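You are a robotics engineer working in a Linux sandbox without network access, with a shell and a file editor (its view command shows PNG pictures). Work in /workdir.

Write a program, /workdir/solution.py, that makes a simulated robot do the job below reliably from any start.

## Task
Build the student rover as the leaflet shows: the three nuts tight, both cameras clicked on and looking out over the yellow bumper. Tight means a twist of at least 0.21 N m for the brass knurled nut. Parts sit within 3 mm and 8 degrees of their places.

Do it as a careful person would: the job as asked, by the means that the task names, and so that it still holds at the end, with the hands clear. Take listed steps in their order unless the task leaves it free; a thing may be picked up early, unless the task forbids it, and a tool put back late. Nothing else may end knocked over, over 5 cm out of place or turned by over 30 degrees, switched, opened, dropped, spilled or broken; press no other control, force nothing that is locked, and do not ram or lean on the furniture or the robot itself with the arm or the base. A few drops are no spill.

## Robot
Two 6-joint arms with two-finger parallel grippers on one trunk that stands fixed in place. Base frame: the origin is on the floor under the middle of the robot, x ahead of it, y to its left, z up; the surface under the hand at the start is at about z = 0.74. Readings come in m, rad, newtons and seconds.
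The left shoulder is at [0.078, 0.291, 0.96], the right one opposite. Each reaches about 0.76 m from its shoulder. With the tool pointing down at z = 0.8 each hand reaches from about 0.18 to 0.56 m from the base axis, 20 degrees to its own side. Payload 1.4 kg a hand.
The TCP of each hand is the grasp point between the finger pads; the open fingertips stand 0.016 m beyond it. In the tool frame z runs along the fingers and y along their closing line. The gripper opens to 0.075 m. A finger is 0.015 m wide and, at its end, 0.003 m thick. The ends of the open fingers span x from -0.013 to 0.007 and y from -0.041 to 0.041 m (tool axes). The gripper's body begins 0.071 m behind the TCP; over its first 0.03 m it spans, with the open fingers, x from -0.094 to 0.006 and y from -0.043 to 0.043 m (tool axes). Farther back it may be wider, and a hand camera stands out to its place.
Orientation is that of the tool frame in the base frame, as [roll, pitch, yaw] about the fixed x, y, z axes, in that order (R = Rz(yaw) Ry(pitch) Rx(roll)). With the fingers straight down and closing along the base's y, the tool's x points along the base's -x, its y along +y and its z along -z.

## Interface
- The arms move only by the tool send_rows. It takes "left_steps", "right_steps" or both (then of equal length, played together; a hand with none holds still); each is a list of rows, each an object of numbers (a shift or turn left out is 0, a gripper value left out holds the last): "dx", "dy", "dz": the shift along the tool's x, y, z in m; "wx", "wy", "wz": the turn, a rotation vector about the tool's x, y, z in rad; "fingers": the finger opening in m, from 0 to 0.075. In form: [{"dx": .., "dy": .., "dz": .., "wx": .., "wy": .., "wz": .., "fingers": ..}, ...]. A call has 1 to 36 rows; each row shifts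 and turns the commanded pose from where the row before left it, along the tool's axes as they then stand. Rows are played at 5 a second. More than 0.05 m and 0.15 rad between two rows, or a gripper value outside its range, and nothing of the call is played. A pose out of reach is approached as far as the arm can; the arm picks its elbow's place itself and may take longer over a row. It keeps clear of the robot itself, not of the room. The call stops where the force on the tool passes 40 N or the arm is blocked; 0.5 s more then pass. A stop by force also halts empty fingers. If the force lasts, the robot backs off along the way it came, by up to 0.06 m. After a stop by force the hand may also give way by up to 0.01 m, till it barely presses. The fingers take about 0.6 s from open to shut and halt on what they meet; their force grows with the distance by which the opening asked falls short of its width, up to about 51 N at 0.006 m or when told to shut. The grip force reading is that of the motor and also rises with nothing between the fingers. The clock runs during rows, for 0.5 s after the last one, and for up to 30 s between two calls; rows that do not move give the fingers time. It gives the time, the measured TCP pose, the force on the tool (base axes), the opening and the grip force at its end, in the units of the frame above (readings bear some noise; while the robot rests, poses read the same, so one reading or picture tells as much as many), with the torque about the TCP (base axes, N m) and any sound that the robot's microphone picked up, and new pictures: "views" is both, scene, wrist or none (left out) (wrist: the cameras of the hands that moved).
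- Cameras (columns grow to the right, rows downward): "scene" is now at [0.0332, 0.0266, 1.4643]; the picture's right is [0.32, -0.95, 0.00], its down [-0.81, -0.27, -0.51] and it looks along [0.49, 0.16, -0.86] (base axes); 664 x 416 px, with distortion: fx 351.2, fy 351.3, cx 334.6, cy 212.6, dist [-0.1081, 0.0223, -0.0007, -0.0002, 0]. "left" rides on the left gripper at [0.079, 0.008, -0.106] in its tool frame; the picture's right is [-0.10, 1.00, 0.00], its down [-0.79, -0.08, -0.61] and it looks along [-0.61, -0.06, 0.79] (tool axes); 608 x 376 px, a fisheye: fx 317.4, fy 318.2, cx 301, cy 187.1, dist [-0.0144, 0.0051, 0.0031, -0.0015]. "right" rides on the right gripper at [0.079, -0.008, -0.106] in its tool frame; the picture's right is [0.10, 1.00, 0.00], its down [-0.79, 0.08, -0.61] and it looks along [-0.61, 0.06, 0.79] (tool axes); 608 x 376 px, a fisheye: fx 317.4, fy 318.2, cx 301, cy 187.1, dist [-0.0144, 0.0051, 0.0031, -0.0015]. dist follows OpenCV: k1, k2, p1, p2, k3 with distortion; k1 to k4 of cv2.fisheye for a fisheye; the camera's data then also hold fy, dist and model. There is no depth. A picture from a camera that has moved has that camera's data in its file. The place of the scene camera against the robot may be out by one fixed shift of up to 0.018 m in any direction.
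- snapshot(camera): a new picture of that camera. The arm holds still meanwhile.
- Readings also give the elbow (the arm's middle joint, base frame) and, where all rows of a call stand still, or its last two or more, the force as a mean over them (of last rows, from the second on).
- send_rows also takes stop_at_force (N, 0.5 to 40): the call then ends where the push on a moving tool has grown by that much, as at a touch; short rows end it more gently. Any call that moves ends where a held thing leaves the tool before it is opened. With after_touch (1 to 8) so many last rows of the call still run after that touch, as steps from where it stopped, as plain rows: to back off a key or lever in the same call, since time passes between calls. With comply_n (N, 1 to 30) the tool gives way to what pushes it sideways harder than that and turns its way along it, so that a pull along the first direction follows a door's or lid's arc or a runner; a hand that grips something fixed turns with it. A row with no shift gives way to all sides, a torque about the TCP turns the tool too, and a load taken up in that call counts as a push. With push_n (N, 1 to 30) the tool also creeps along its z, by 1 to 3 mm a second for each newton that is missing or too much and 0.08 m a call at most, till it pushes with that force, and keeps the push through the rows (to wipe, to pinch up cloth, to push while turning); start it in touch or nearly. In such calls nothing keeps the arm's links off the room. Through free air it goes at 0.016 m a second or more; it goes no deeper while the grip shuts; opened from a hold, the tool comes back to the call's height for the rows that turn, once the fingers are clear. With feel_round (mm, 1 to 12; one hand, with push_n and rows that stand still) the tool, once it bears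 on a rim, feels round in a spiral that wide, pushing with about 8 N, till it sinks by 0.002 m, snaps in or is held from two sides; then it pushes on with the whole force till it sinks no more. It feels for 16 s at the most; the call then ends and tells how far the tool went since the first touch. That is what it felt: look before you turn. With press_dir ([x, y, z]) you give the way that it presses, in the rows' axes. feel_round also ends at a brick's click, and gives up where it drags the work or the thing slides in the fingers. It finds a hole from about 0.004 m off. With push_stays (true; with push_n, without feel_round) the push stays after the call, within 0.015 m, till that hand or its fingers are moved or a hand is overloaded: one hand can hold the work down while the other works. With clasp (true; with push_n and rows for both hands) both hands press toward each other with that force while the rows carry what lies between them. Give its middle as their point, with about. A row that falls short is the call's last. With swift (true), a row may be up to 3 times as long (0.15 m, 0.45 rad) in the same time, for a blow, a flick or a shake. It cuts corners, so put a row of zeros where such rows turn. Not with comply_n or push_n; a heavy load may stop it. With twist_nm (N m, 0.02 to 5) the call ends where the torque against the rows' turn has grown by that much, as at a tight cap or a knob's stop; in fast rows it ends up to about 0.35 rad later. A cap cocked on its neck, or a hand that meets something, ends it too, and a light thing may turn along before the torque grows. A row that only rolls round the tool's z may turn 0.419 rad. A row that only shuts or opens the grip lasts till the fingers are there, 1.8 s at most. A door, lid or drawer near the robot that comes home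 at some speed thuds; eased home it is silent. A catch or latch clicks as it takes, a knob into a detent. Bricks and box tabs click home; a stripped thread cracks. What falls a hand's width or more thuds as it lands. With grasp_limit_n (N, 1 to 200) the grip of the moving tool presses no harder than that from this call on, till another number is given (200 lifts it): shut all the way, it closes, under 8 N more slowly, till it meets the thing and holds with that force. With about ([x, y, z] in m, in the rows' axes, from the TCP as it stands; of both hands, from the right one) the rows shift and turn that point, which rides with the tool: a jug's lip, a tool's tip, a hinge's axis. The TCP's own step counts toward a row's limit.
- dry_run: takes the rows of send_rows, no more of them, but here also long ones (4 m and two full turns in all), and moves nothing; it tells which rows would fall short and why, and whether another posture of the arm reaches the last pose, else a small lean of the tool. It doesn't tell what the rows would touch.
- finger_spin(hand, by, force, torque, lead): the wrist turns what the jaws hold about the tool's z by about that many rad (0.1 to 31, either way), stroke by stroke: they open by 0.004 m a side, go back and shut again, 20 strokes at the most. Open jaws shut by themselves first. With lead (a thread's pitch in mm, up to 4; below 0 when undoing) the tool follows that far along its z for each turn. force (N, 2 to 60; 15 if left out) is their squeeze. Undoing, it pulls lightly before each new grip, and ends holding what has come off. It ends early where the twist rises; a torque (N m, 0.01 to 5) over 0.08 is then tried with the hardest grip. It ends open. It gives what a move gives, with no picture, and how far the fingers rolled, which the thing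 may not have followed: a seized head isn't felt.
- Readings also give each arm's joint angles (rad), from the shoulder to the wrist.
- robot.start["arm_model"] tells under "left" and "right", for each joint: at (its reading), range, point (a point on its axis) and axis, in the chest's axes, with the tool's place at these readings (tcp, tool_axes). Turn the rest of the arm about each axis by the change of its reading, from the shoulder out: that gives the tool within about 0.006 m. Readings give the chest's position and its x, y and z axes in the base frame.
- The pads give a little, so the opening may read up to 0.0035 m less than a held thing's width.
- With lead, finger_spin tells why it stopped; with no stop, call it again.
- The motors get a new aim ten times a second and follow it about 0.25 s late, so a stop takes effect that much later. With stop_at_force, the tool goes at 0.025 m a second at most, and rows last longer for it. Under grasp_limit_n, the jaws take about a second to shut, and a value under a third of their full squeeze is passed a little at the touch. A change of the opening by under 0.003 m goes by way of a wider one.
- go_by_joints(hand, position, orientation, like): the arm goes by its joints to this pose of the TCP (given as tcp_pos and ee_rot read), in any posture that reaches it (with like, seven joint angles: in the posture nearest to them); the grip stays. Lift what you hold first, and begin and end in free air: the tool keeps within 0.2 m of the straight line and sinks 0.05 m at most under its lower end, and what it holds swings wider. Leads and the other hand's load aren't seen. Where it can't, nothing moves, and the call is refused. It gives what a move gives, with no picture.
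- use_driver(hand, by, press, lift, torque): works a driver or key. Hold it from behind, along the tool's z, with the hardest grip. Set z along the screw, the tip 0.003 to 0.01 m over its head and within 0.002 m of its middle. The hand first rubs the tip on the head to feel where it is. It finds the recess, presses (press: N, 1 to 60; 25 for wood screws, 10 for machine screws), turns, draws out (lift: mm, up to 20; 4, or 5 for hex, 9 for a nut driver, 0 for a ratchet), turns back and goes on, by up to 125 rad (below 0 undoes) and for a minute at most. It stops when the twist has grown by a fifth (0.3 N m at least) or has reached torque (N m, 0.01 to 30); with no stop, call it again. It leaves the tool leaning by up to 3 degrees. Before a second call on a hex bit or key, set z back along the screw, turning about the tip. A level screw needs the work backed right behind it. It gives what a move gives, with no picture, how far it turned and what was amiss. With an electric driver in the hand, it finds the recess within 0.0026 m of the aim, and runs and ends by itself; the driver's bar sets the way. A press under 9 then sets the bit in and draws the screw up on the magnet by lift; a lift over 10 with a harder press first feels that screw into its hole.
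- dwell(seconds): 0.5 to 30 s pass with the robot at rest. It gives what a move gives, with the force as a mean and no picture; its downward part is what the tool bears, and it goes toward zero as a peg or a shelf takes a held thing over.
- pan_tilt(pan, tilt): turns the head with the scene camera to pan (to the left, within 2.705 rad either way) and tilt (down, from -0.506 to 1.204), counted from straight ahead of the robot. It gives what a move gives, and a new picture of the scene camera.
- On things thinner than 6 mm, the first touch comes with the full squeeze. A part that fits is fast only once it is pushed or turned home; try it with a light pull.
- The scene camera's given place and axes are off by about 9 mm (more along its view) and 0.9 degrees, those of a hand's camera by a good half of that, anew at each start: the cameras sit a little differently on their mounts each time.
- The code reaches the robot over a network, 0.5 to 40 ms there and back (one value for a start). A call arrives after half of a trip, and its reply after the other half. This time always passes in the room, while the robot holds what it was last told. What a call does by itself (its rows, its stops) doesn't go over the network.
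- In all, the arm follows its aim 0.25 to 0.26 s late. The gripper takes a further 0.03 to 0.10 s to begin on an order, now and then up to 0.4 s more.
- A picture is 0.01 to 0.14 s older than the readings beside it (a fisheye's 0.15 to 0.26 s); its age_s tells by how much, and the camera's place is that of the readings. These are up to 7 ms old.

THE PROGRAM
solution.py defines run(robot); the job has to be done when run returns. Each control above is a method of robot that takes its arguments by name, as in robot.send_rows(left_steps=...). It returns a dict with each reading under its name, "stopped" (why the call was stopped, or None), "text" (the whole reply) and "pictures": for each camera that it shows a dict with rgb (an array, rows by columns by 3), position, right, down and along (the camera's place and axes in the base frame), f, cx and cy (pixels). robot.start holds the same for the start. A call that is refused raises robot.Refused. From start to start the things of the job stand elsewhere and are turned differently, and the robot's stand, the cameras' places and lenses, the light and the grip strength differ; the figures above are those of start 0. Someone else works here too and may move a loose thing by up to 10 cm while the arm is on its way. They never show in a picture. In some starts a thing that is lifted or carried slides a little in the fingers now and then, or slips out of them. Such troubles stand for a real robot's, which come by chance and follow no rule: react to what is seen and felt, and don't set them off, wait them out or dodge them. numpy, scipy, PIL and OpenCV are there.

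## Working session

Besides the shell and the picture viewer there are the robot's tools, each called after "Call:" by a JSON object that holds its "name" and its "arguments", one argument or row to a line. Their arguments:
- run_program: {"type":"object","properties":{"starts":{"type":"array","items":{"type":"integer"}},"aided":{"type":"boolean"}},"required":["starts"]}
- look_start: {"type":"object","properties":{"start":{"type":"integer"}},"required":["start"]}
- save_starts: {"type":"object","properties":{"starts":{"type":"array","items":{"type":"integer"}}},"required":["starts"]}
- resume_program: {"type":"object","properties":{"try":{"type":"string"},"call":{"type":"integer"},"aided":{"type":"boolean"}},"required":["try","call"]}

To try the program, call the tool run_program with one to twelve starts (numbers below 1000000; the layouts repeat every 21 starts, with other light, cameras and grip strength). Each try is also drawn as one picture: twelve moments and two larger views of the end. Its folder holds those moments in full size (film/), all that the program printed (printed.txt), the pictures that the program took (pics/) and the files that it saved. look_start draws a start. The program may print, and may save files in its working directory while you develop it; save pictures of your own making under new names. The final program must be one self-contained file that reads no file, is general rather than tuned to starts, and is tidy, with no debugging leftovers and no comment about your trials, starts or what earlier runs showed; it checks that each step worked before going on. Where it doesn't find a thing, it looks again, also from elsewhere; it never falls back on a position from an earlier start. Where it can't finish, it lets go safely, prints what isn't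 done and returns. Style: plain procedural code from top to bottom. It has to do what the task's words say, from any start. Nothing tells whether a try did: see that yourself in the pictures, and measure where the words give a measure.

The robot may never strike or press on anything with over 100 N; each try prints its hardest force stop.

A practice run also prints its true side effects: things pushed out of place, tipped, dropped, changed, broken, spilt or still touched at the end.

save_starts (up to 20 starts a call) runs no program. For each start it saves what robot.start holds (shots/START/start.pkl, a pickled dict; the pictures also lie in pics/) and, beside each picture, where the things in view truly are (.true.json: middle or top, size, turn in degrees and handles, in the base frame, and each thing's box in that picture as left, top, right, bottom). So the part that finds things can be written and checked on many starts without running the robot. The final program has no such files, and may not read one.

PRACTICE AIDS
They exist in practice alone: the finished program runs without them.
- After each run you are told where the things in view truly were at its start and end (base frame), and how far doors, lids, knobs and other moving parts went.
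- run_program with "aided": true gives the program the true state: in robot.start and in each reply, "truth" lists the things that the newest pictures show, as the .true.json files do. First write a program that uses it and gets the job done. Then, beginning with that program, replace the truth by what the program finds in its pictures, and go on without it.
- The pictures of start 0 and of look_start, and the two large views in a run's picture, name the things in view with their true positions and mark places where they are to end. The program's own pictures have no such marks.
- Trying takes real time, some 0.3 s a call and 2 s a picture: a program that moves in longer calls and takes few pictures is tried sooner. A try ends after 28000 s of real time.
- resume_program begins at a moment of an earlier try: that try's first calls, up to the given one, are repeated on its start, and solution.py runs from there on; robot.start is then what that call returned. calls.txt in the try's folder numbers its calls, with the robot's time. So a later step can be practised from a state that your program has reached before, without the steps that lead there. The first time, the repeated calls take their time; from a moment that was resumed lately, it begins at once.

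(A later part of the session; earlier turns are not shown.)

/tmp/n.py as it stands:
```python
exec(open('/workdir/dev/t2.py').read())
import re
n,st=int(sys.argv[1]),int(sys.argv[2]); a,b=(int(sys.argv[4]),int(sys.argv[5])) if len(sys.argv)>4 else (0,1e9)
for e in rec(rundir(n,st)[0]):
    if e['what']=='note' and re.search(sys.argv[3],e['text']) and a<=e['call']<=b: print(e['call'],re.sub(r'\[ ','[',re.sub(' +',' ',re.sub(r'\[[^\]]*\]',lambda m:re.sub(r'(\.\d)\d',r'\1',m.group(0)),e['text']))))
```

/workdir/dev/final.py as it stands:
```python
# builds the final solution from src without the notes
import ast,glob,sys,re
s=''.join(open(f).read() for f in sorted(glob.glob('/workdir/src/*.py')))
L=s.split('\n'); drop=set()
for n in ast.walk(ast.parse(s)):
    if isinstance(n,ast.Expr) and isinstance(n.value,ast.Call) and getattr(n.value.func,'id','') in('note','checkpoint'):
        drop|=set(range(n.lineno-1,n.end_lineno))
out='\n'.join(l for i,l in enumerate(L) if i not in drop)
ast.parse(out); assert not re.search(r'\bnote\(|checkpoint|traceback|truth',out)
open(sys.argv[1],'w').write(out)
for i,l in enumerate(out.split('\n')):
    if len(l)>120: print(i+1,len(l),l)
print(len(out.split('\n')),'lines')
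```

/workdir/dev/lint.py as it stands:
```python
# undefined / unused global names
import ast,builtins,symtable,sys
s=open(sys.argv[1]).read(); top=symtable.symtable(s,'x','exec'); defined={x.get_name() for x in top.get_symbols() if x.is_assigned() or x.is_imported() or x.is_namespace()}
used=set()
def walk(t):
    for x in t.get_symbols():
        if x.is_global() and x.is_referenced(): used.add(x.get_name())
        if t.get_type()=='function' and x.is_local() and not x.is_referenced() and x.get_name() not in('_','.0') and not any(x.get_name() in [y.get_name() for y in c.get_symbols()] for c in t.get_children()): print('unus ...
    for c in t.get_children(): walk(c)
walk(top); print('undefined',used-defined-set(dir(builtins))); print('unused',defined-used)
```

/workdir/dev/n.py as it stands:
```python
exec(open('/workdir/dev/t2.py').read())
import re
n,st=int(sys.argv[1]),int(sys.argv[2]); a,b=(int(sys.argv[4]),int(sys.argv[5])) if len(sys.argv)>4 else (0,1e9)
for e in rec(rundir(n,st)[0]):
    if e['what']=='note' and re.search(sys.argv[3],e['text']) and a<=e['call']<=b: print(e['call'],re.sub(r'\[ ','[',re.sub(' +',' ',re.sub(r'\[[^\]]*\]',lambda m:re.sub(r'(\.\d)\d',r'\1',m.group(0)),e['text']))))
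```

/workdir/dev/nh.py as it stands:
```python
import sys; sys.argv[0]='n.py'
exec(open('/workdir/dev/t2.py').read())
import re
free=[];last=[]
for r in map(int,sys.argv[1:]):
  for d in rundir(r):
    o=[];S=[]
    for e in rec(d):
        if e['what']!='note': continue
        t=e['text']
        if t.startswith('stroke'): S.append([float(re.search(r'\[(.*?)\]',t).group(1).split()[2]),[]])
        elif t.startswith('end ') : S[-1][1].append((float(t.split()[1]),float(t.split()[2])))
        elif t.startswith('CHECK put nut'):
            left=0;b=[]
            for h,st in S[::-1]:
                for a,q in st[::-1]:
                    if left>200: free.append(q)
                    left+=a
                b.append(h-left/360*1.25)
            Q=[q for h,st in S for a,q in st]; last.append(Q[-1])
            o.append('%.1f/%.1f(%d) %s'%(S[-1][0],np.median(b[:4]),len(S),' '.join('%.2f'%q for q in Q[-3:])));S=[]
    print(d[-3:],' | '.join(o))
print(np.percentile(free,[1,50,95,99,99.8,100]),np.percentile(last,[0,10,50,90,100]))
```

```bash
cd /workdir && python3 dev/nh.py 31; python3 dev/n.py 31 188 'TROUBLE|PLAN white' | cut -c1-300 | head -30
```

```text
182 0.8/0.7(15) 0.32 0.38 0.62 | 1.3/0.7(14) 0.10 0.26 0.50 | 1.6/1.2(14) 0.08 0.33 0.51
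186 0.8/0.6(16) 0.25 0.41 0.63 | 0.7/0.2(14) 0.19 0.26 0.45 | 1.3/0.9(14) 0.12 0.39 0.62
188 0.3/0.1(16) 0.17 0.28 0.52 | 1.0/0.4(14) 0.15 0.26 0.44 | 1.0/0.8(15) 0.19 0.32 0.66
189 0.6/0.4(15) 0.19 0.39 0.64 | 0.4/-0.1(14) 0.21 0.34 0.44 | 1.2/0.8(14) 0.20 0.24 0.45
190 0.0/-0.0(17) 0.17 0.30 0.48 | -0.3/-0.4(15) 0.28 0.31 0.51 | 0.5/-0.0(14) 0.22 0.37 0.45
191 0.3/-0.2(18) 0.25 0.37 0.53 | 0.2/-0.3(14) 0.18 0.30 0.53 | 0.1/0.0(15) 0.21 0.30 0.54
192 0.3/0.0(16) 0.21 0.36 0.64 | 0.3/-0.1(14) 0.22 0.41 0.61 | 0.6/0.1(14) 0.21 0.25 0.46
193 0.4/-0.0(18) 0.25 0.38 0.51 | 0.6/0.1(14) 0.18 0.27 0.47 | 0.4/0.2(15) 0.30 0.36 0.56
194 0.5/0.3(16) 0.21 0.39 0.59 | 1.1/0.5(14) 0.23 0.39 0.47 | 1.1/0.5(14) 0.23 0.34 0.46
195 0.6/0.4(16) 0.20 0.33 0.58 | 0.8/0.3(14) 0.14 0.24 0.48 | 1.0/0.5(14) 0.16 0.33 0.53
196 0.7/0.5(15) 0.20 0.32 0.58 | 0.9/0.4(14) 0.22 0.34 0.53 | 1.1/0.6(14) 0.24 0.38 0.53
197 0.5/0.2(18) 0.15 0.33 0.59 | -0.2/-0.5(15) 0.29 0.36 0.53 | -0.0/-0.3(15) 0.35 0.41 0.65
[0.04 0.09 0.13 0.14 0.15 0.16] [0.44 0.45 0.53 0.64 0.66]
1319 PLAN white camera 2.54 left 44 l0 p25 y7 rel25
1333 TROUBLE white camera the left arm stopped: out of reach ['fetch', 'pick', 'approach', 'slide', 'steer', 'g', 'steer', 'play', 'check_stop']
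1346 PLAN white camera 3.49 left 44 l0 p20 y7 rel20
```

```bash
cd /workdir && python3 dev/final.py solution.py; wc -l solution.py; python3 dev/lint.py solution.py | grep -v 'unused local'; diff old/solution030.py solution.py
```

```text
1991 lines
1990 solution.py
undefined set()
unused {'skin', 'run'}
370c370,371
<     UPSET.update([name] * upset)
---
>     if upset:
>         UPSET.add(name)
1694c1695
< TIGHT = 0.43  # N m as read; of this, up to 0.15 is the wrist's own friction
---
> SNUG, TIGHT = 0.2, 0.43  # N m as read; of this, up to 0.15 is the wrist's own friction
1839a1841,1844
> def nut_torque():
>     return LIVE['left_ft_torque'][2]
> 
> 
1841,1843c1846,1847
<     """Turn the nut by span degrees, in short steps once it is nearly down; returns whether it has got tight."""
<     step = (height - .8) / THREAD * 360
<     play('left', [slack('left')], fingers=0, rest=4, grasp_limit_n=25 if step > 13 else 200)
---
>     """Turn the nut by span degrees, or till it is tight. As it comes down, the steps shorten and the grip hardens."""
>     play('left', [slack('left')], fingers=0, rest=4, grasp_limit_n=25 if height > .85 else 200)
1848,1853c1852,1857
<         step = min(span, max(13, step))
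<         swing(seat, -step, step / 360 * THREAD, grasp_limit_n=25 if step > 13 else 200)
<         if LIVE['left_ft_torque'][2] > TIGHT:
<             return True
<         span, step = span - step, 0
<     return False
---
>         step, squeeze = (max(38, (height - 2.2) / THREAD * 360), 25) if height > .85 else (13, 200)
>         step = min(step, span)
>         swing(seat, -step, step / 360 * THREAD, grasp_limit_n=squeeze)
>         if nut_torque() > TIGHT:
>             return
>         span, height = span - step, 0 if nut_torque() > SNUG else height - step / 360 * THREAD
1878c1882
<     first = (left - right + span) / 2
---
>     first, snug = (left - right + span) / 2, False
1891c1895,1896
<         tight = stroke(seat, span, height) and height < 1.5
---
>         stroke(seat, span, 0 if snug and height < 2.5 else height)
>         snug, tight = nut_torque() > SNUG, nut_torque() > TIGHT and height < 2.5
1894c1899,1900
<         FITTED.update([name] * bool(tight))
---
>         if tight:
>             FITTED.add(name)
```

Call:
{"name": "run_program", "arguments": {
  "starts": [198,199,200,201,202,203,204,205,206,207,208,209],
  "aided": false
}}

```text
start 198: the program ran to its end; ended at 1944 s after 1368 calls; force stops 0; side effects: none; picture: runs/032_start198/film.png
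truly, at the start (base frame, m): round drive base middle [0.508, 0.216, 0.826], turned -72.0 degrees; blue battery pack middle [0.438, 0.037, 0.755], turned -96.0 degrees; blue battery pack middle [0.449, -0.021, 0.755], turned -97.0 degrees; short black post middle [0.534, 0.02, 0.774], turned -90.0 degrees; long silver post middle [0.586, 0.02, 0.782], turned -90.0 degrees; short black post middle [0.534, -0.03, 0.774], turned -90.0 degrees; long silver post middle [0.586, -0.03, 0.782], turned -90.0 degrees; short black post middle [0.534, -0.08, 0.774], turned -90.0 degrees; long silver post middle [0.586, -0.08, 0.782], turned -90.0 degrees; plywood deck middle [0.356, 0.523, 0.748], turned -86.0 degrees; mini computer middle [0.428, -0.146, 0.754], turned -100.0 degrees; black top deck middle [0.541, 0.485, 0.75], turned -95.0 degrees; mast rod middle [0.534, -0.13, 0.789], turned -90.0 degrees; mast rod middle [0.586, -0.13, 0.789], turned -90.0 degrees; red crossbar middle [0.314, 0.299, 0.751], turned -104.0 degrees; brass knurled nut middle [0.316, 0.074, 0.748], turned 175.0 degrees
truly, at the end (base frame, m): round drive base middle [0.508, 0.216, 0.826], turned -72.0 degrees; long silver post middle [0.457, 0.279, 0.868], turned -62.0 degrees; long silver post middle [0.503, 0.136, 0.868], turned -72.0 degrees; plywood deck middle [0.512, 0.217, 0.843], turned -72.0 degrees; mini computer middle [0.5, 0.213, 0.855], turned -72.0 degrees; black top deck middle [0.513, 0.217, 0.906], turned -72.0 degrees; mast rod middle [0.535, 0.182, 0.951], turned -62.0 degrees; mast rod middle [0.511, 0.258, 0.951], turned -52.0 degrees; red crossbar middle [0.523, 0.22, 0.997], turned -72.0 degrees; brass knurled nut middle [0.564, 0.233, 0.91], turned -169.0 degrees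; brass knurled nut middle [0.502, 0.135, 0.91], turned 145.0 degrees; brass knurled nut middle [0.457, 0.278, 0.91], turned -142.0 degrees; stereo camera middle [0.467, 0.202, 0.915], turned -72.0 degrees; white mast camera middle [0.523, 0.22, 1.017], turned -72.0 degrees; yellow cover plate middle [0.44, -0.325, 0.747], turned -90.0 degrees; black roller middle [0.32, -0.384, 0.756], turned -90.0 degrees
The rover is built.

start 199: the program ran to its end; ended at 2028 s after 1448 calls; force stops 0; side effects: none; picture: runs/032_start199/film.png
truly, at the start (base frame, m): round drive base middle [0.463, 0.196, 0.826], turned -94.0 degrees; blue battery pack middle [0.442, 0.043, 0.755], turned -90.0 degrees; blue battery pack middle [0.453, -0.021, 0.755], turned -99.0 degrees; short black post middle [0.534, 0.02, 0.774], turned -90.0 degrees; long silver post middle [0.586, 0.02, 0.782], turned -90.0 degrees; short black post middle [0.534, -0.03, 0.774], turned -90.0 degrees; long silver post middle [0.586, -0.03, 0.782], turned -90.0 degrees; short black post middle [0.534, -0.08, 0.774], turned -90.0 degrees; long silver post middle [0.586, -0.08, 0.782], turned -90.0 degrees; plywood deck middle [0.354, 0.446, 0.748], turned -91.0 degrees; mini computer middle [0.422, -0.111, 0.754], turned -86.0 degrees; black top deck middle [0.526, 0.519, 0.75], turned -92.0 degrees; mast rod middle [0.534, -0.13, 0.789], turned -90.0 degrees; mast rod middle [0.586, -0.13, 0.789], turned -90.0 degrees; red crossbar middle [0.297, 0.267, 0.751], turned -71.0 degrees; brass knurled nut middle [0.308, 0.033, 0.748], turned 156.0 degrees
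truly, at the end (base frame, m): round drive base middle [0.463, 0.196, 0.826], turned -94.0 degrees; short black post middle [0.428, 0.124, 0.815], turned -74.0 degrees; long silver post middle [0.428, 0.124, 0.868], turned -84.0 degrees; plywood deck middle [0.467, 0.197, 0.843], turned -94.0 degrees; black top deck middle [0.467, 0.196, 0.906], turned -94.0 degrees; mast rod middle [0.475, 0.155, 0.951], turned -63.0 degrees; mast rod middle [0.48, 0.235, 0.951], turned -53.0 degrees; red crossbar middle [0.478, 0.195, 0.997], turned -93.0 degrees; brass knurled nut middle [0.428, 0.123, 0.91], turned 151.0 degrees; brass knurled nut middle [0.521, 0.193, 0.91], turned -160.0 degrees; brass knurled nut middle [0.438, 0.273, 0.91], turned 174.0 degrees; stereo camera middle [0.419, 0.199, 0.915], turned -94.0 degrees; white mast camera middle [0.478, 0.195, 1.017], turned -93.0 degrees; yellow cover plate middle [0.44, -0.325, 0.747], turned -90.0 degrees; red spoke plate middle [0.545, -0.47, 0.747], turned -90.0 degrees; black roller middle [0.32, -0.384, 0.756], turned -90.0 degrees
long post: the long post did not go in
The rover is built.

start 200: the program ran to its end; ended at 1905 s after 1303 calls; force stops 0; side effects: none; picture: runs/032_start200/film.png
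truly, at the start (base frame, m): round drive base middle [0.466, 0.231, 0.826], turned -92.0 degrees; blue battery pack middle [0.452, 0.068, 0.755], turned -92.0 degrees; blue battery pack middle [0.444, 0.011, 0.755], turned -96.0 degrees; short black post middle [0.534, 0.02, 0.774], turned -90.0 degrees; long silver post middle [0.586, 0.02, 0.782], turned -90.0 degrees; short black post middle [0.534, -0.03, 0.774], turned -90.0 degrees; long silver post middle [0.586, -0.03, 0.782], turned -90.0 degrees; short black post middle [0.534, -0.08, 0.774], turned -90.0 degrees; long silver post middle [0.586, -0.08, 0.782], turned -90.0 degrees; plywood deck middle [0.346, 0.504, 0.748], turned -85.0 degrees; mini computer middle [0.453, -0.087, 0.754], turned -78.0 degrees; black top deck middle [0.533, 0.521, 0.75], turned -79.0 degrees; mast rod middle [0.534, -0.13, 0.789], turned -90.0 degrees; mast rod middle [0.586, -0.13, 0.789], turned -90.0 degrees; red crossbar middle [0.3, 0.203, 0.751], turned -82.0 degrees; brass knurled nut middle [0.361, 0.034, 0.748], turned -180.0 degrees
truly, at the end (base frame, m): round drive base middle [0.466, 0.231, 0.826], turned -92.0 degrees; long silver post middle [0.433, 0.157, 0.868], turned -72.0 degrees; plywood deck middle [0.47, 0.23, 0.843], turned -93.0 degrees; black top deck middle [0.471, 0.23, 0.906], turned -93.0 degrees; mast rod middle [0.479, 0.19, 0.951], turned -63.0 degrees; mast rod middle [0.482, 0.27, 0.951], turned -52.0 degrees; red crossbar middle [0.481, 0.23, 0.997], turned -93.0 degrees; brass knurled nut middle [0.44, 0.307, 0.91], turned -162.0 degrees; brass knurled nut middle [0.524, 0.228, 0.91], turned 163.0 degrees; brass knurled nut middle [0.433, 0.157, 0.91], turned 177.0 degrees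; stereo camera middle [0.423, 0.232, 0.915], turned -92.0 degrees; white mast camera middle [0.481, 0.23, 1.017], turned -93.0 degrees; yellow cover plate middle [0.44, -0.325, 0.747], turned -90.0 degrees; black roller middle [0.32, -0.384, 0.756], turned -90.0 degrees; black roller middle [0.32, -0.43, 0.756], turned -90.0 degrees; red spoke plate middle [0.545, -0.47, 0.747], turned -90.0 degrees
The rover is built.

start 201: the program ran to its end; ended at 2021 s after 1394 calls; force stops 0; side effects: none; picture: runs/032_start201/film.png
truly, at the start (base frame, m): round drive base middle [0.481, 0.195, 0.826], turned -92.0 degrees; blue battery pack middle [0.456, 0.033, 0.755], turned -87.0 degrees; blue battery pack middle [0.461, -0.029, 0.755], turned -89.0 degrees; short black post middle [0.534, 0.02, 0.774], turned -90.0 degrees; long silver post middle [0.586, 0.02, 0.782], turned -90.0 degrees; short black post middle [0.534, -0.03, 0.774], turned -90.0 degrees; long silver post middle [0.586, -0.03, 0.782], turned -90.0 degrees; short black post middle [0.534, -0.08, 0.774], turned -90.0 degrees; long silver post middle [0.586, -0.08, 0.782], turned -90.0 degrees; plywood deck middle [0.354, 0.438, 0.748], turned -89.0 degrees; mini computer middle [0.414, -0.155, 0.754], turned -86.0 degrees; black top deck middle [0.54, 0.497, 0.75], turned -87.0 degrees; mast rod middle [0.534, -0.13, 0.789], turned -90.0 degrees; mast rod middle [0.586, -0.13, 0.789], turned -90.0 degrees; red crossbar middle [0.304, 0.197, 0.751], turned -116.0 degrees; brass knurled nut middle [0.376, 0.041, 0.748], turned -176.0 degrees
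truly, at the end (base frame, m): round drive base middle [0.481, 0.195, 0.826], turned -93.0 degrees; short black post middle [0.448, 0.122, 0.815], turned -77.0 degrees; long silver post middle [0.447, 0.121, 0.868], turned -86.0 degrees; plywood deck middle [0.484, 0.195, 0.843], turned -92.0 degrees; black top deck middle [0.484, 0.195, 0.906], turned -93.0 degrees; mast rod middle [0.492, 0.155, 0.951], turned -68.0 degrees; mast rod middle [0.496, 0.235, 0.951], turned -49.0 degrees; red crossbar middle [0.494, 0.195, 0.997], turned -92.0 degrees; brass knurled nut middle [0.447, 0.121, 0.91], turned 176.0 degrees; brass knurled nut middle [0.538, 0.193, 0.91], turned -146.0 degrees; brass knurled nut middle [0.454, 0.271, 0.91], turned -145.0 degrees; stereo camera middle [0.436, 0.198, 0.915], turned -93.0 degrees; white mast camera middle [0.494, 0.195, 1.017], turned -92.0 degrees; yellow cover plate middle [0.44, -0.325, 0.747], turned -90.0 degrees; black roller middle [0.32, -0.384, 0.756], turned -90.0 degrees; black roller middle [0.32, -0.43, 0.756], turned -90.0 degrees
battery: the battery is not where it was
The rover is built.

start 202: the program ran to its end; ended at 2091 s after 1500 calls; force stops 0; side effects: none; picture: runs/032_start202/film.png
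truly, at the start (base frame, m): round drive base middle [0.52, 0.232, 0.826], turned -94.0 degrees; blue battery pack middle [0.441, 0.048, 0.755], turned -88.0 degrees; blue battery pack middle [0.455, -0.023, 0.755], turned -98.0 degrees; short black post middle [0.534, 0.02, 0.774], turned -90.0 degrees; long silver post middle [0.586, 0.02, 0.782], turned -90.0 degrees; short black post middle [0.534, -0.03, 0.774], turned -90.0 degrees; long silver post middle [0.586, -0.03, 0.782], turned -90.0 degrees; short black post middle [0.534, -0.08, 0.774], turned -90.0 degrees; long silver post middle [0.586, -0.08, 0.782], turned -90.0 degrees; plywood deck middle [0.359, 0.501, 0.748], turned -82.0 degrees; mini computer middle [0.466, -0.152, 0.754], turned -91.0 degrees; black top deck middle [0.538, 0.468, 0.75], turned -88.0 degrees; mast rod middle [0.534, -0.13, 0.789], turned -90.0 degrees; mast rod middle [0.586, -0.13, 0.789], turned -90.0 degrees; red crossbar middle [0.359, 0.226, 0.751], turned -81.0 degrees; brass knurled nut middle [0.359, 0.039, 0.748], turned 177.0 degrees
truly, at the end (base frame, m): round drive base middle [0.52, 0.232, 0.826], turned -94.0 degrees; long silver post middle [0.496, 0.309, 0.868], turned -54.0 degrees; short black post middle [0.485, 0.16, 0.815], turned -65.0 degrees; long silver post middle [0.484, 0.16, 0.868], turned -65.0 degrees; plywood deck middle [0.525, 0.232, 0.843], turned -95.0 degrees; black top deck middle [0.525, 0.231, 0.906], turned -94.0 degrees; mast rod middle [0.532, 0.191, 0.951], turned -65.0 degrees; mast rod middle [0.538, 0.271, 0.951], turned -51.0 degrees; red crossbar middle [0.536, 0.231, 0.997], turned -94.0 degrees; brass knurled nut middle [0.496, 0.309, 0.91], turned -152.0 degrees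; brass knurled nut middle [0.484, 0.16, 0.91], turned -150.0 degrees; brass knurled nut middle [0.578, 0.228, 0.91], turned -157.0 degrees; stereo camera middle [0.477, 0.235, 0.915], turned -94.0 degrees; white mast camera middle [0.536, 0.231, 1.017], turned -95.0 degrees; yellow cover plate middle [0.44, -0.325, 0.747], turned -90.0 degrees; black roller middle [0.32, -0.384, 0.756], turned -90.0 degrees
black camera: the left arm stopped: stopped in row 8 (left hand): the held thing left the tool; the commanded pose is now the measured one
The rover is built.

start 203: the program ran to its end; ended at 1893 s after 1292 calls; force stops 0; side effects: none; picture: runs/032_start203/film.png
truly, at the start (base frame, m): round drive base middle [0.453, 0.205, 0.826], turned -88.0 degrees; blue battery pack middle [0.439, 0.038, 0.755], turned -95.0 degrees; blue battery pack middle [0.438, -0.02, 0.755], turned -91.0 degrees; short black post middle [0.534, 0.02, 0.774], turned -90.0 degrees; long silver post middle [0.586, 0.02, 0.782], turned -90.0 degrees; short black post middle [0.534, -0.03, 0.774], turned -90.0 degrees; long silver post middle [0.586, -0.03, 0.782], turned -90.0 degrees; short black post middle [0.534, -0.08, 0.774], turned -90.0 degrees; long silver post middle [0.586, -0.08, 0.782], turned -90.0 degrees; plywood deck middle [0.361, 0.514, 0.748], turned -83.0 degrees; mini computer middle [0.46, -0.12, 0.754], turned -82.0 degrees; black top deck middle [0.54, 0.503, 0.75], turned -82.0 degrees; mast rod middle [0.534, -0.13, 0.789], turned -90.0 degrees; mast rod middle [0.586, -0.13, 0.789], turned -90.0 degrees; red crossbar middle [0.295, 0.29, 0.751], turned -71.0 degrees; brass knurled nut middle [0.37, 0.032, 0.748],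 turned -171.0 degrees
truly, at the end (base frame, m): round drive base middle [0.453, 0.205, 0.826], turned -88.0 degrees; short black post middle [0.425, 0.129, 0.815], turned -64.0 degrees; long silver post middle [0.425, 0.129, 0.868], turned -80.0 degrees; plywood deck middle [0.457, 0.205, 0.843], turned -88.0 degrees; black top deck middle [0.456, 0.205, 0.906], turned -88.0 degrees; mast rod middle [0.467, 0.165, 0.951], turned -68.0 degrees; mast rod middle [0.465, 0.245, 0.951], turned -59.0 degrees; red crossbar middle [0.467, 0.205, 0.997], turned -88.0 degrees; brass knurled nut middle [0.421, 0.279, 0.91], turned -114.0 degrees; brass knurled nut middle [0.425, 0.129, 0.91], turned 166.0 degrees; brass knurled nut middle [0.511, 0.207, 0.91], turned -143.0 degrees; stereo camera middle [0.408, 0.203, 0.915], turned -88.0 degrees; white mast camera middle [0.467, 0.205, 1.017], turned -88.0 degrees; yellow cover plate middle [0.44, -0.325, 0.747], turned -90.0 degrees; red spoke plate middle [0.545, -0.47, 0.747], turned -90.0 degrees; black roller middle [0.32, -0.384, 0.756], turned -90.0 degrees
The rover is built.

start 204: the program ran to its end; ended at 1887 s after 1325 calls; force stops 0; side effects: none; picture: runs/032_start204/film.png
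truly, at the start (base frame, m): round drive base middle [0.471, 0.23, 0.826], turned -103.0 degrees; blue battery pack middle [0.452, 0.064, 0.755], turned -93.0 degrees; blue battery pack middle [0.457, -0.001, 0.755], turned -101.0 degrees; short black post middle [0.534, 0.02, 0.774], turned -90.0 degrees; long silver post middle [0.586, 0.02, 0.782], turned -90.0 degrees; short black post middle [0.534, -0.03, 0.774], turned -90.0 degrees; long silver post middle [0.586, -0.03, 0.782], turned -90.0 degrees; short black post middle [0.534, -0.08, 0.774], turned -90.0 degrees; long silver post middle [0.586, -0.08, 0.782], turned -90.0 degrees; plywood deck middle [0.342, 0.502, 0.748], turned -86.0 degrees; mini computer middle [0.466, -0.081, 0.754], turned -95.0 degrees; black top deck middle [0.537, 0.493, 0.75], turned -92.0 degrees; mast rod middle [0.534, -0.13, 0.789], turned -90.0 degrees; mast rod middle [0.586, -0.13, 0.789], turned -90.0 degrees; red crossbar middle [0.288, 0.289, 0.751], turned -103.0 degrees; brass knurled nut middle [0.359, 0.041, 0.748], turned -168.0 degrees
truly, at the end (base frame, m): round drive base middle [0.471, 0.23, 0.826], turned -103.0 degrees; short black post middle [0.425, 0.164, 0.815], turned -72.0 degrees; long silver post middle [0.425, 0.164, 0.868], turned -72.0 degrees; plywood deck middle [0.475, 0.23, 0.843], turned -103.0 degrees; black top deck middle [0.476, 0.229, 0.906], turned -103.0 degrees; mast rod middle [0.477, 0.188, 0.951], turned -62.0 degrees; mast rod middle [0.495, 0.266, 0.951], turned -52.0 degrees; red crossbar middle [0.486, 0.227, 0.997], turned -103.0 degrees; brass knurled nut middle [0.459, 0.31, 0.91], turned -147.0 degrees; brass knurled nut middle [0.528, 0.217, 0.91], turned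 -163.0 degrees; brass knurled nut middle [0.425, 0.164, 0.91], turned -154.0 degrees; stereo camera middle [0.429, 0.239, 0.915], turned -103.0 degrees; white mast camera middle [0.486, 0.227, 1.017], turned -103.0 degrees; yellow cover plate middle [0.44, -0.325, 0.747], turned -90.0 degrees; black roller middle [0.32, -0.384, 0.756], turned -90.0 degrees; black roller middle [0.32, -0.43, 0.756], turned -90.0 degrees
The rover is built.

start 205: the program ran to its end; ended at 1848 s after 1307 calls; force stops 0; side effects: none; picture: runs/032_start205/film.png
truly, at the start (base frame, m): round drive base middle [0.465, 0.252, 0.826], turned -89.0 degrees; blue battery pack middle [0.458, 0.083, 0.755], turned -91.0 degrees; blue battery pack middle [0.451, -0.009, 0.755], turned -102.0 degrees; short black post middle [0.534, 0.02, 0.774], turned -90.0 degrees; long silver post middle [0.586, 0.02, 0.782], turned -90.0 degrees; short black post middle [0.534, -0.03, 0.774], turned -90.0 degrees; long silver post middle [0.586, -0.03, 0.782], turned -90.0 degrees; short black post middle [0.534, -0.08, 0.774], turned -90.0 degrees; long silver post middle [0.586, -0.08, 0.782], turned -90.0 degrees; plywood deck middle [0.343, 0.495, 0.748], turned -90.0 degrees; mini computer middle [0.435, -0.12, 0.754], turned -110.0 degrees; black top deck middle [0.523, 0.492, 0.75], turned -91.0 degrees; mast rod middle [0.534, -0.13, 0.789], turned -90.0 degrees; mast rod middle [0.586, -0.13, 0.789], turned -90.0 degrees; red crossbar middle [0.291, 0.251, 0.751], turned -103.0 degrees; brass knurled nut middle [0.354, 0.097, 0.748], turned -177.0 degrees
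truly, at the end (base frame, m): round drive base middle [0.465, 0.252, 0.826], turned -89.0 degrees; short black post middle [0.436, 0.177, 0.815], turned -68.0 degrees; long silver post middle [0.436, 0.176, 0.868], turned -69.0 degrees; plywood deck middle [0.469, 0.252, 0.843], turned -89.0 degrees; black top deck middle [0.468, 0.252, 0.906], turned -89.0 degrees; mast rod middle [0.48, 0.212, 0.951], turned -59.0 degrees; mast rod middle [0.478, 0.292, 0.951], turned -48.0 degrees; red crossbar middle [0.479, 0.252, 0.997], turned -89.0 degrees; brass knurled nut middle [0.436, 0.176, 0.91], turned -175.0 degrees; brass knurled nut middle [0.433, 0.326, 0.91], turned -137.0 degrees; brass knurled nut middle [0.523, 0.253, 0.91], turned -146.0 degrees; stereo camera middle [0.42, 0.251, 0.915], turned -89.0 degrees; white mast camera middle [0.479, 0.252, 1.017], turned -89.0 degrees; yellow cover plate middle [0.44, -0.325, 0.747], turned -90.0 degrees; black roller middle [0.32, -0.384, 0.756], turned -90.0 degrees; black roller middle [0.32, -0.43, 0.756], turned -90.0 degrees
The rover is built.

start 206: the program ran to its end; ended at 1951 s after 1350 calls; force stops 0; side effects: none; picture: runs/032_start206/film.png
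truly, at the start (base frame, m): round drive base middle [0.472, 0.21, 0.826], turned -99.0 degrees; blue battery pack middle [0.452, 0.04, 0.755], turned -70.0 degrees; blue battery pack middle [0.461, -0.035, 0.755], turned -100.0 degrees; short black post middle [0.534, 0.02, 0.774], turned -90.0 degrees; long silver post middle [0.586, 0.02, 0.782], turned -90.0 degrees; short black post middle [0.534, -0.03, 0.774], turned -90.0 degrees; long silver post middle [0.586, -0.03, 0.782], turned -90.0 degrees; short black post middle [0.534, -0.08, 0.774], turned -90.0 degrees; long silver post middle [0.586, -0.08, 0.782], turned -90.0 degrees; plywood deck middle [0.333, 0.465, 0.748], turned -90.0 degrees; mini computer middle [0.463, -0.114, 0.754], turned -81.0 degrees; black top deck middle [0.532, 0.517, 0.75], turned -97.0 degrees; mast rod middle [0.534, -0.13, 0.789], turned -90.0 degrees; mast rod middle [0.586, -0.13, 0.789], turned -90.0 degrees; red crossbar middle [0.305, 0.26, 0.751], turned -89.0 degrees; brass knurled nut middle [0.376, 0.03, 0.748], turned 175.0 degrees
truly, at the end (base frame, m): round drive base middle [0.472, 0.21, 0.826], turned -99.0 degrees; long silver post middle [0.43, 0.141, 0.868], turned -80.0 degrees; plywood deck middle [0.475, 0.21, 0.843], turned -99.0 degrees; black top deck middle [0.475, 0.209, 0.906], turned -99.0 degrees; mast rod middle [0.479, 0.168, 0.951], turned -68.0 degrees; mast rod middle [0.491, 0.247, 0.951], turned -58.0 degrees; red crossbar middle [0.485, 0.207, 0.997], turned -99.0 degrees; brass knurled nut middle [0.529, 0.201, 0.91], turned -162.0 degrees; brass knurled nut middle [0.454, 0.289, 0.91], turned -169.0 degrees; brass knurled nut middle [0.43, 0.141, 0.91], turned 174.0 degrees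; stereo camera middle [0.428, 0.217, 0.915], turned -98.0 degrees; white mast camera middle [0.485, 0.207, 1.017], turned -99.0 degrees; yellow cover plate middle [0.44, -0.325, 0.747], turned -90.0 degrees; red spoke plate middle [0.545, -0.47, 0.747], turned -90.0 degrees; black roller middle [0.32, -0.384, 0.756], turned -90.0 degrees; black roller middle [0.32, -0.43, 0.756], turned -90.0 degrees
The rover is built.

start 207: the program ran to its end; ended at 1896 s after 1339 calls; force stops 0; side effects: none; picture: runs/032_start207/film.png
truly, at the start (base frame, m): round drive base middle [0.481, 0.209, 0.826], turned -93.0 degrees; blue battery pack middle [0.461, 0.044, 0.755], turned -87.0 degrees; blue battery pack middle [0.44, -0.015, 0.755], turned -93.0 degrees; short black post middle [0.534, 0.02, 0.774], turned -90.0 degrees; long silver post middle [0.586, 0.02, 0.782], turned -90.0 degrees; short black post middle [0.534, -0.03, 0.774], turned -90.0 degrees; long silver post middle [0.586, -0.03, 0.782], turned -90.0 degrees; short black post middle [0.534, -0.08, 0.774], turned -90.0 degrees; long silver post middle [0.586, -0.08, 0.782], turned -90.0 degrees; plywood deck middle [0.341, 0.463, 0.748], turned -94.0 degrees; mini computer middle [0.458, -0.123, 0.754], turned -112.0 degrees; black top deck middle [0.531, 0.455, 0.75], turned -82.0 degrees; mast rod middle [0.534, -0.13, 0.789], turned -90.0 degrees; mast rod middle [0.586, -0.13, 0.789], turned -90.0 degrees; red crossbar middle [0.319, 0.278, 0.751], turned -110.0 degrees; brass knurled nut middle [0.377, 0.041, 0.748], turned 174.0 degrees
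truly, at the end (base frame, m): round drive base middle [0.481, 0.21, 0.826], turned -93.0 degrees; short black post middle [0.446, 0.136, 0.815], turned -73.0 degrees; long silver post middle [0.447, 0.137, 0.868], turned -86.0 degrees; plywood deck middle [0.485, 0.21, 0.843], turned -93.0 degrees; black top deck middle [0.485, 0.209, 0.906], turned -93.0 degrees; mast rod middle [0.493, 0.168, 0.951], turned -63.0 degrees; mast rod middle [0.498, 0.248, 0.951], turned -53.0 degrees; red crossbar middle [0.496, 0.208, 0.997], turned -93.0 degrees; brass knurled nut middle [0.539, 0.206, 0.91], turned 168.0 degrees; brass knurled nut middle [0.455, 0.286, 0.91], turned 172.0 degrees; brass knurled nut middle [0.446, 0.136, 0.91], turned 180.0 degrees; stereo camera middle [0.437, 0.212, 0.915], turned -93.0 degrees; white mast camera middle [0.496, 0.208, 1.017], turned -94.0 degrees; yellow cover plate middle [0.44, -0.325, 0.747], turned -90.0 degrees; black roller middle [0.32, -0.384, 0.756], turned -90.0 degrees; black roller middle [0.32, -0.43, 0.756], turned -90.0 degrees
battery: the battery is not where it was
The rover is built.

start 208: the program ran to its end; ended at 1960 s after 1404 calls; force stops 0; side effects: none; picture: runs/032_start208/film.png
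truly, at the start (base frame, m): round drive base middle [0.511, 0.231, 0.826], turned -79.0 degrees; blue battery pack middle [0.449, 0.046, 0.755], turned -75.0 degrees; blue battery pack middle [0.435, -0.029, 0.755], turned -90.0 degrees; short black post middle [0.534, 0.02, 0.774], turned -90.0 degrees; long silver post middle [0.586, 0.02, 0.782], turned -90.0 degrees; short black post middle [0.534, -0.03, 0.774], turned -90.0 degrees; long silver post middle [0.586, -0.03, 0.782], turned -90.0 degrees; short black post middle [0.534, -0.08, 0.774], turned -90.0 degrees; long silver post middle [0.586, -0.08, 0.782], turned -90.0 degrees; plywood deck middle [0.345, 0.501, 0.748], turned -86.0 degrees; mini computer middle [0.43, -0.101, 0.754], turned -99.0 degrees; black top deck middle [0.529, 0.503, 0.75], turned -97.0 degrees; mast rod middle [0.534, -0.13, 0.789], turned -90.0 degrees; mast rod middle [0.586, -0.13, 0.789], turned -90.0 degrees; red crossbar middle [0.323, 0.304, 0.751], turned -76.0 degrees; brass knurled nut middle [0.373, 0.038, 0.748], turned -179.0 degrees
truly, at the end (base frame, m): round drive base middle [0.511, 0.231, 0.826], turned -79.0 degrees; long silver post middle [0.467, 0.298, 0.868], turned -59.0 degrees; short black post middle [0.496, 0.151, 0.815], turned -70.0 degrees; long silver post middle [0.496, 0.151, 0.868], turned -70.0 degrees; plywood deck middle [0.515, 0.232, 0.843], turned -79.0 degrees; mini computer middle [0.503, 0.229, 0.855], turned -79.0 degrees; black top deck middle [0.515, 0.231, 0.906], turned -79.0 degrees; mast rod middle [0.533, 0.194, 0.951], turned -58.0 degrees; mast rod middle [0.517, 0.273, 0.951], turned -48.0 degrees; red crossbar middle [0.525, 0.233, 0.997], turned -78.0 degrees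; brass knurled nut middle [0.568, 0.242, 0.91], turned -165.0 degrees; brass knurled nut middle [0.467, 0.298, 0.91], turned -143.0 degrees; brass knurled nut middle [0.496, 0.151, 0.91], turned -172.0 degrees; stereo camera middle [0.468, 0.222, 0.915], turned -79.0 degrees; white mast camera middle [0.525, 0.233, 1.017], turned -79.0 degrees; yellow cover plate middle [0.44, -0.325, 0.747], turned -90.0 degrees
battery: the battery is not where it was
The rover is built.

start 209: the program ran to its end; ended at 2243 s after 1487 calls; force stops 0; side effects: none; picture: runs/032_start209/film.png
truly, at the start (base frame, m): round drive base middle [0.484, 0.204, 0.826], turned -85.0 degrees; blue battery pack middle [0.431, 0.036, 0.755], turned -86.0 degrees; blue battery pack middle [0.454, -0.037, 0.755], turned -92.0 degrees; short black post middle [0.534, 0.02, 0.774], turned -90.0 degrees; long silver post middle [0.586, 0.02, 0.782], turned -90.0 degrees; short black post middle [0.534, -0.03, 0.774], turned -90.0 degrees; long silver post middle [0.586, -0.03, 0.782], turned -90.0 degrees; short black post middle [0.534, -0.08, 0.774], turned -90.0 degrees; long silver post middle [0.586, -0.08, 0.782], turned -90.0 degrees; plywood deck middle [0.351, 0.463, 0.748], turned -99.0 degrees; mini computer middle [0.446, -0.151, 0.754], turned -85.0 degrees; black top deck middle [0.529, 0.475, 0.75], turned -87.0 degrees; mast rod middle [0.534, -0.13, 0.789], turned -90.0 degrees; mast rod middle [0.586, -0.13, 0.789], turned -90.0 degrees; red crossbar middle [0.317, 0.256, 0.751], turned -73.0 degrees; brass knurled nut middle [0.333, 0.068, 0.748], turned 175.0 degrees
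truly, at the end (base frame, m): round drive base middle [0.484, 0.205, 0.826], turned -85.0 degrees; long silver post middle [0.448, 0.277, 0.868], turned -55.0 degrees; short black post middle [0.461, 0.127, 0.815], turned -75.0 degrees; long silver post middle [0.461, 0.128, 0.868], turned -74.0 degrees; plywood deck middle [0.488, 0.206, 0.843], turned -85.0 degrees; black top deck middle [0.487, 0.205, 0.906], turned -85.0 degrees; mast rod middle [0.501, 0.166, 0.951], turned -64.0 degrees; mast rod middle [0.494, 0.246, 0.951], turned -54.0 degrees; red crossbar middle [0.498, 0.206, 0.997], turned -85.0 degrees; brass knurled nut middle [0.461, 0.128, 0.91], turned 172.0 degrees; brass knurled nut middle [0.542, 0.21, 0.91], turned 167.0 degrees; brass knurled nut middle [0.447, 0.277, 0.91], turned 113.0 degrees; stereo camera middle [0.44, 0.201, 0.915], turned -85.0 degrees; white mast camera middle [0.498, 0.206, 1.017], turned -85.0 degrees; yellow cover plate middle [0.44, -0.325, 0.747], turned -90.0 degrees; black roller middle [0.32, -0.384, 0.756], turned -90.0 degrees
battery: the battery is not where it was
nut: the left arm stopped: stopped in row 1 (left hand): the held thing left the tool; the commanded pose is now the measured one
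nut: the nut is not where it was
The rover is built.
```

View /workdir/runs/032_start202/film.png

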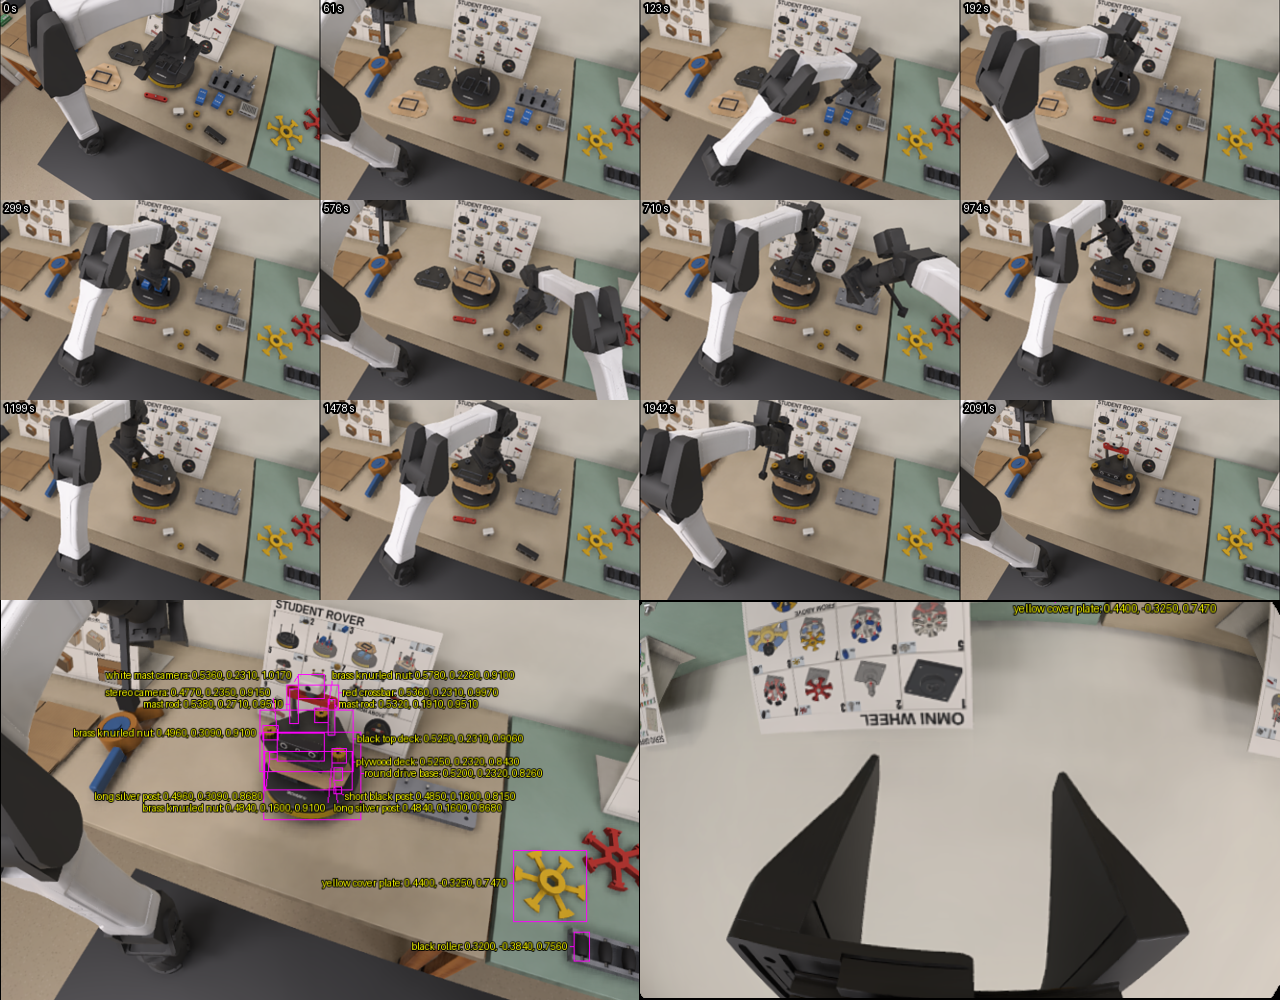

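View /workdir/runs/032_start209/film.png

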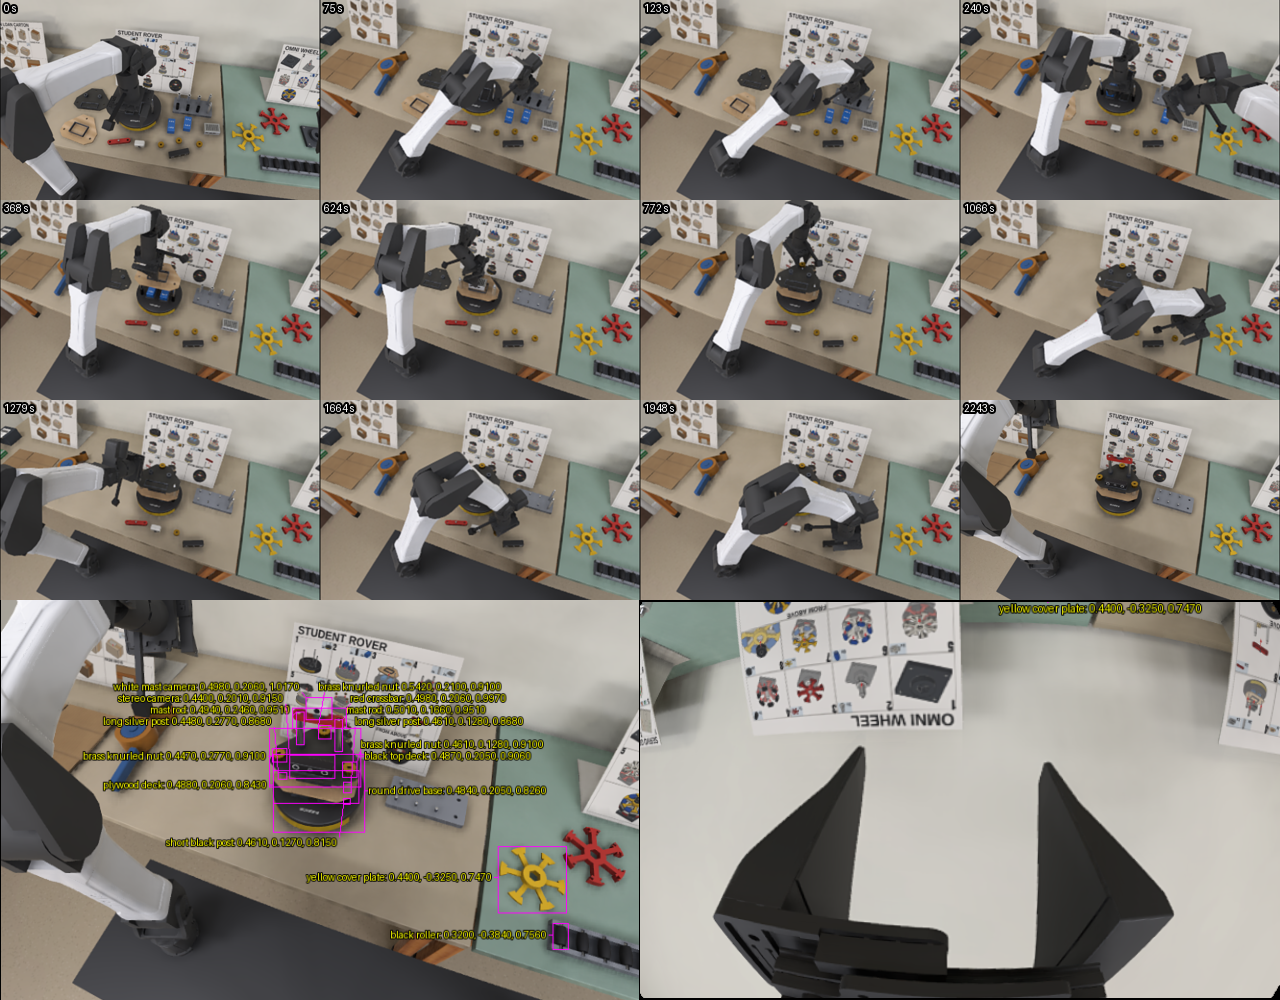

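```bash
cd /workdir && cp solution.py old/solution032.py; ls runs/032_start209; for s in 198 199 200 201 202 203 204 205 206 207 208 209; do echo "== $s"; grep -n -i -E 'thud|crack|left the tool|blocked|refus' runs/032_start$s/calls.txt | cut -c1-260; done; head -5 runs/032_start209/calls.txt | cut -c1-300
```

```text
calls.txt
film
film.png
pics
printed.txt
solution.py
== 198
== 199
== 200
== 201
== 202
== 203
== 204
== 205
== 206
== 207
== 208
== 209
1 3.2 s send_rows
2 3.9 s go_by_joints
3 4.7 s send_rows
4 4.7 s snapshot
5 7.7 s send_rows
```

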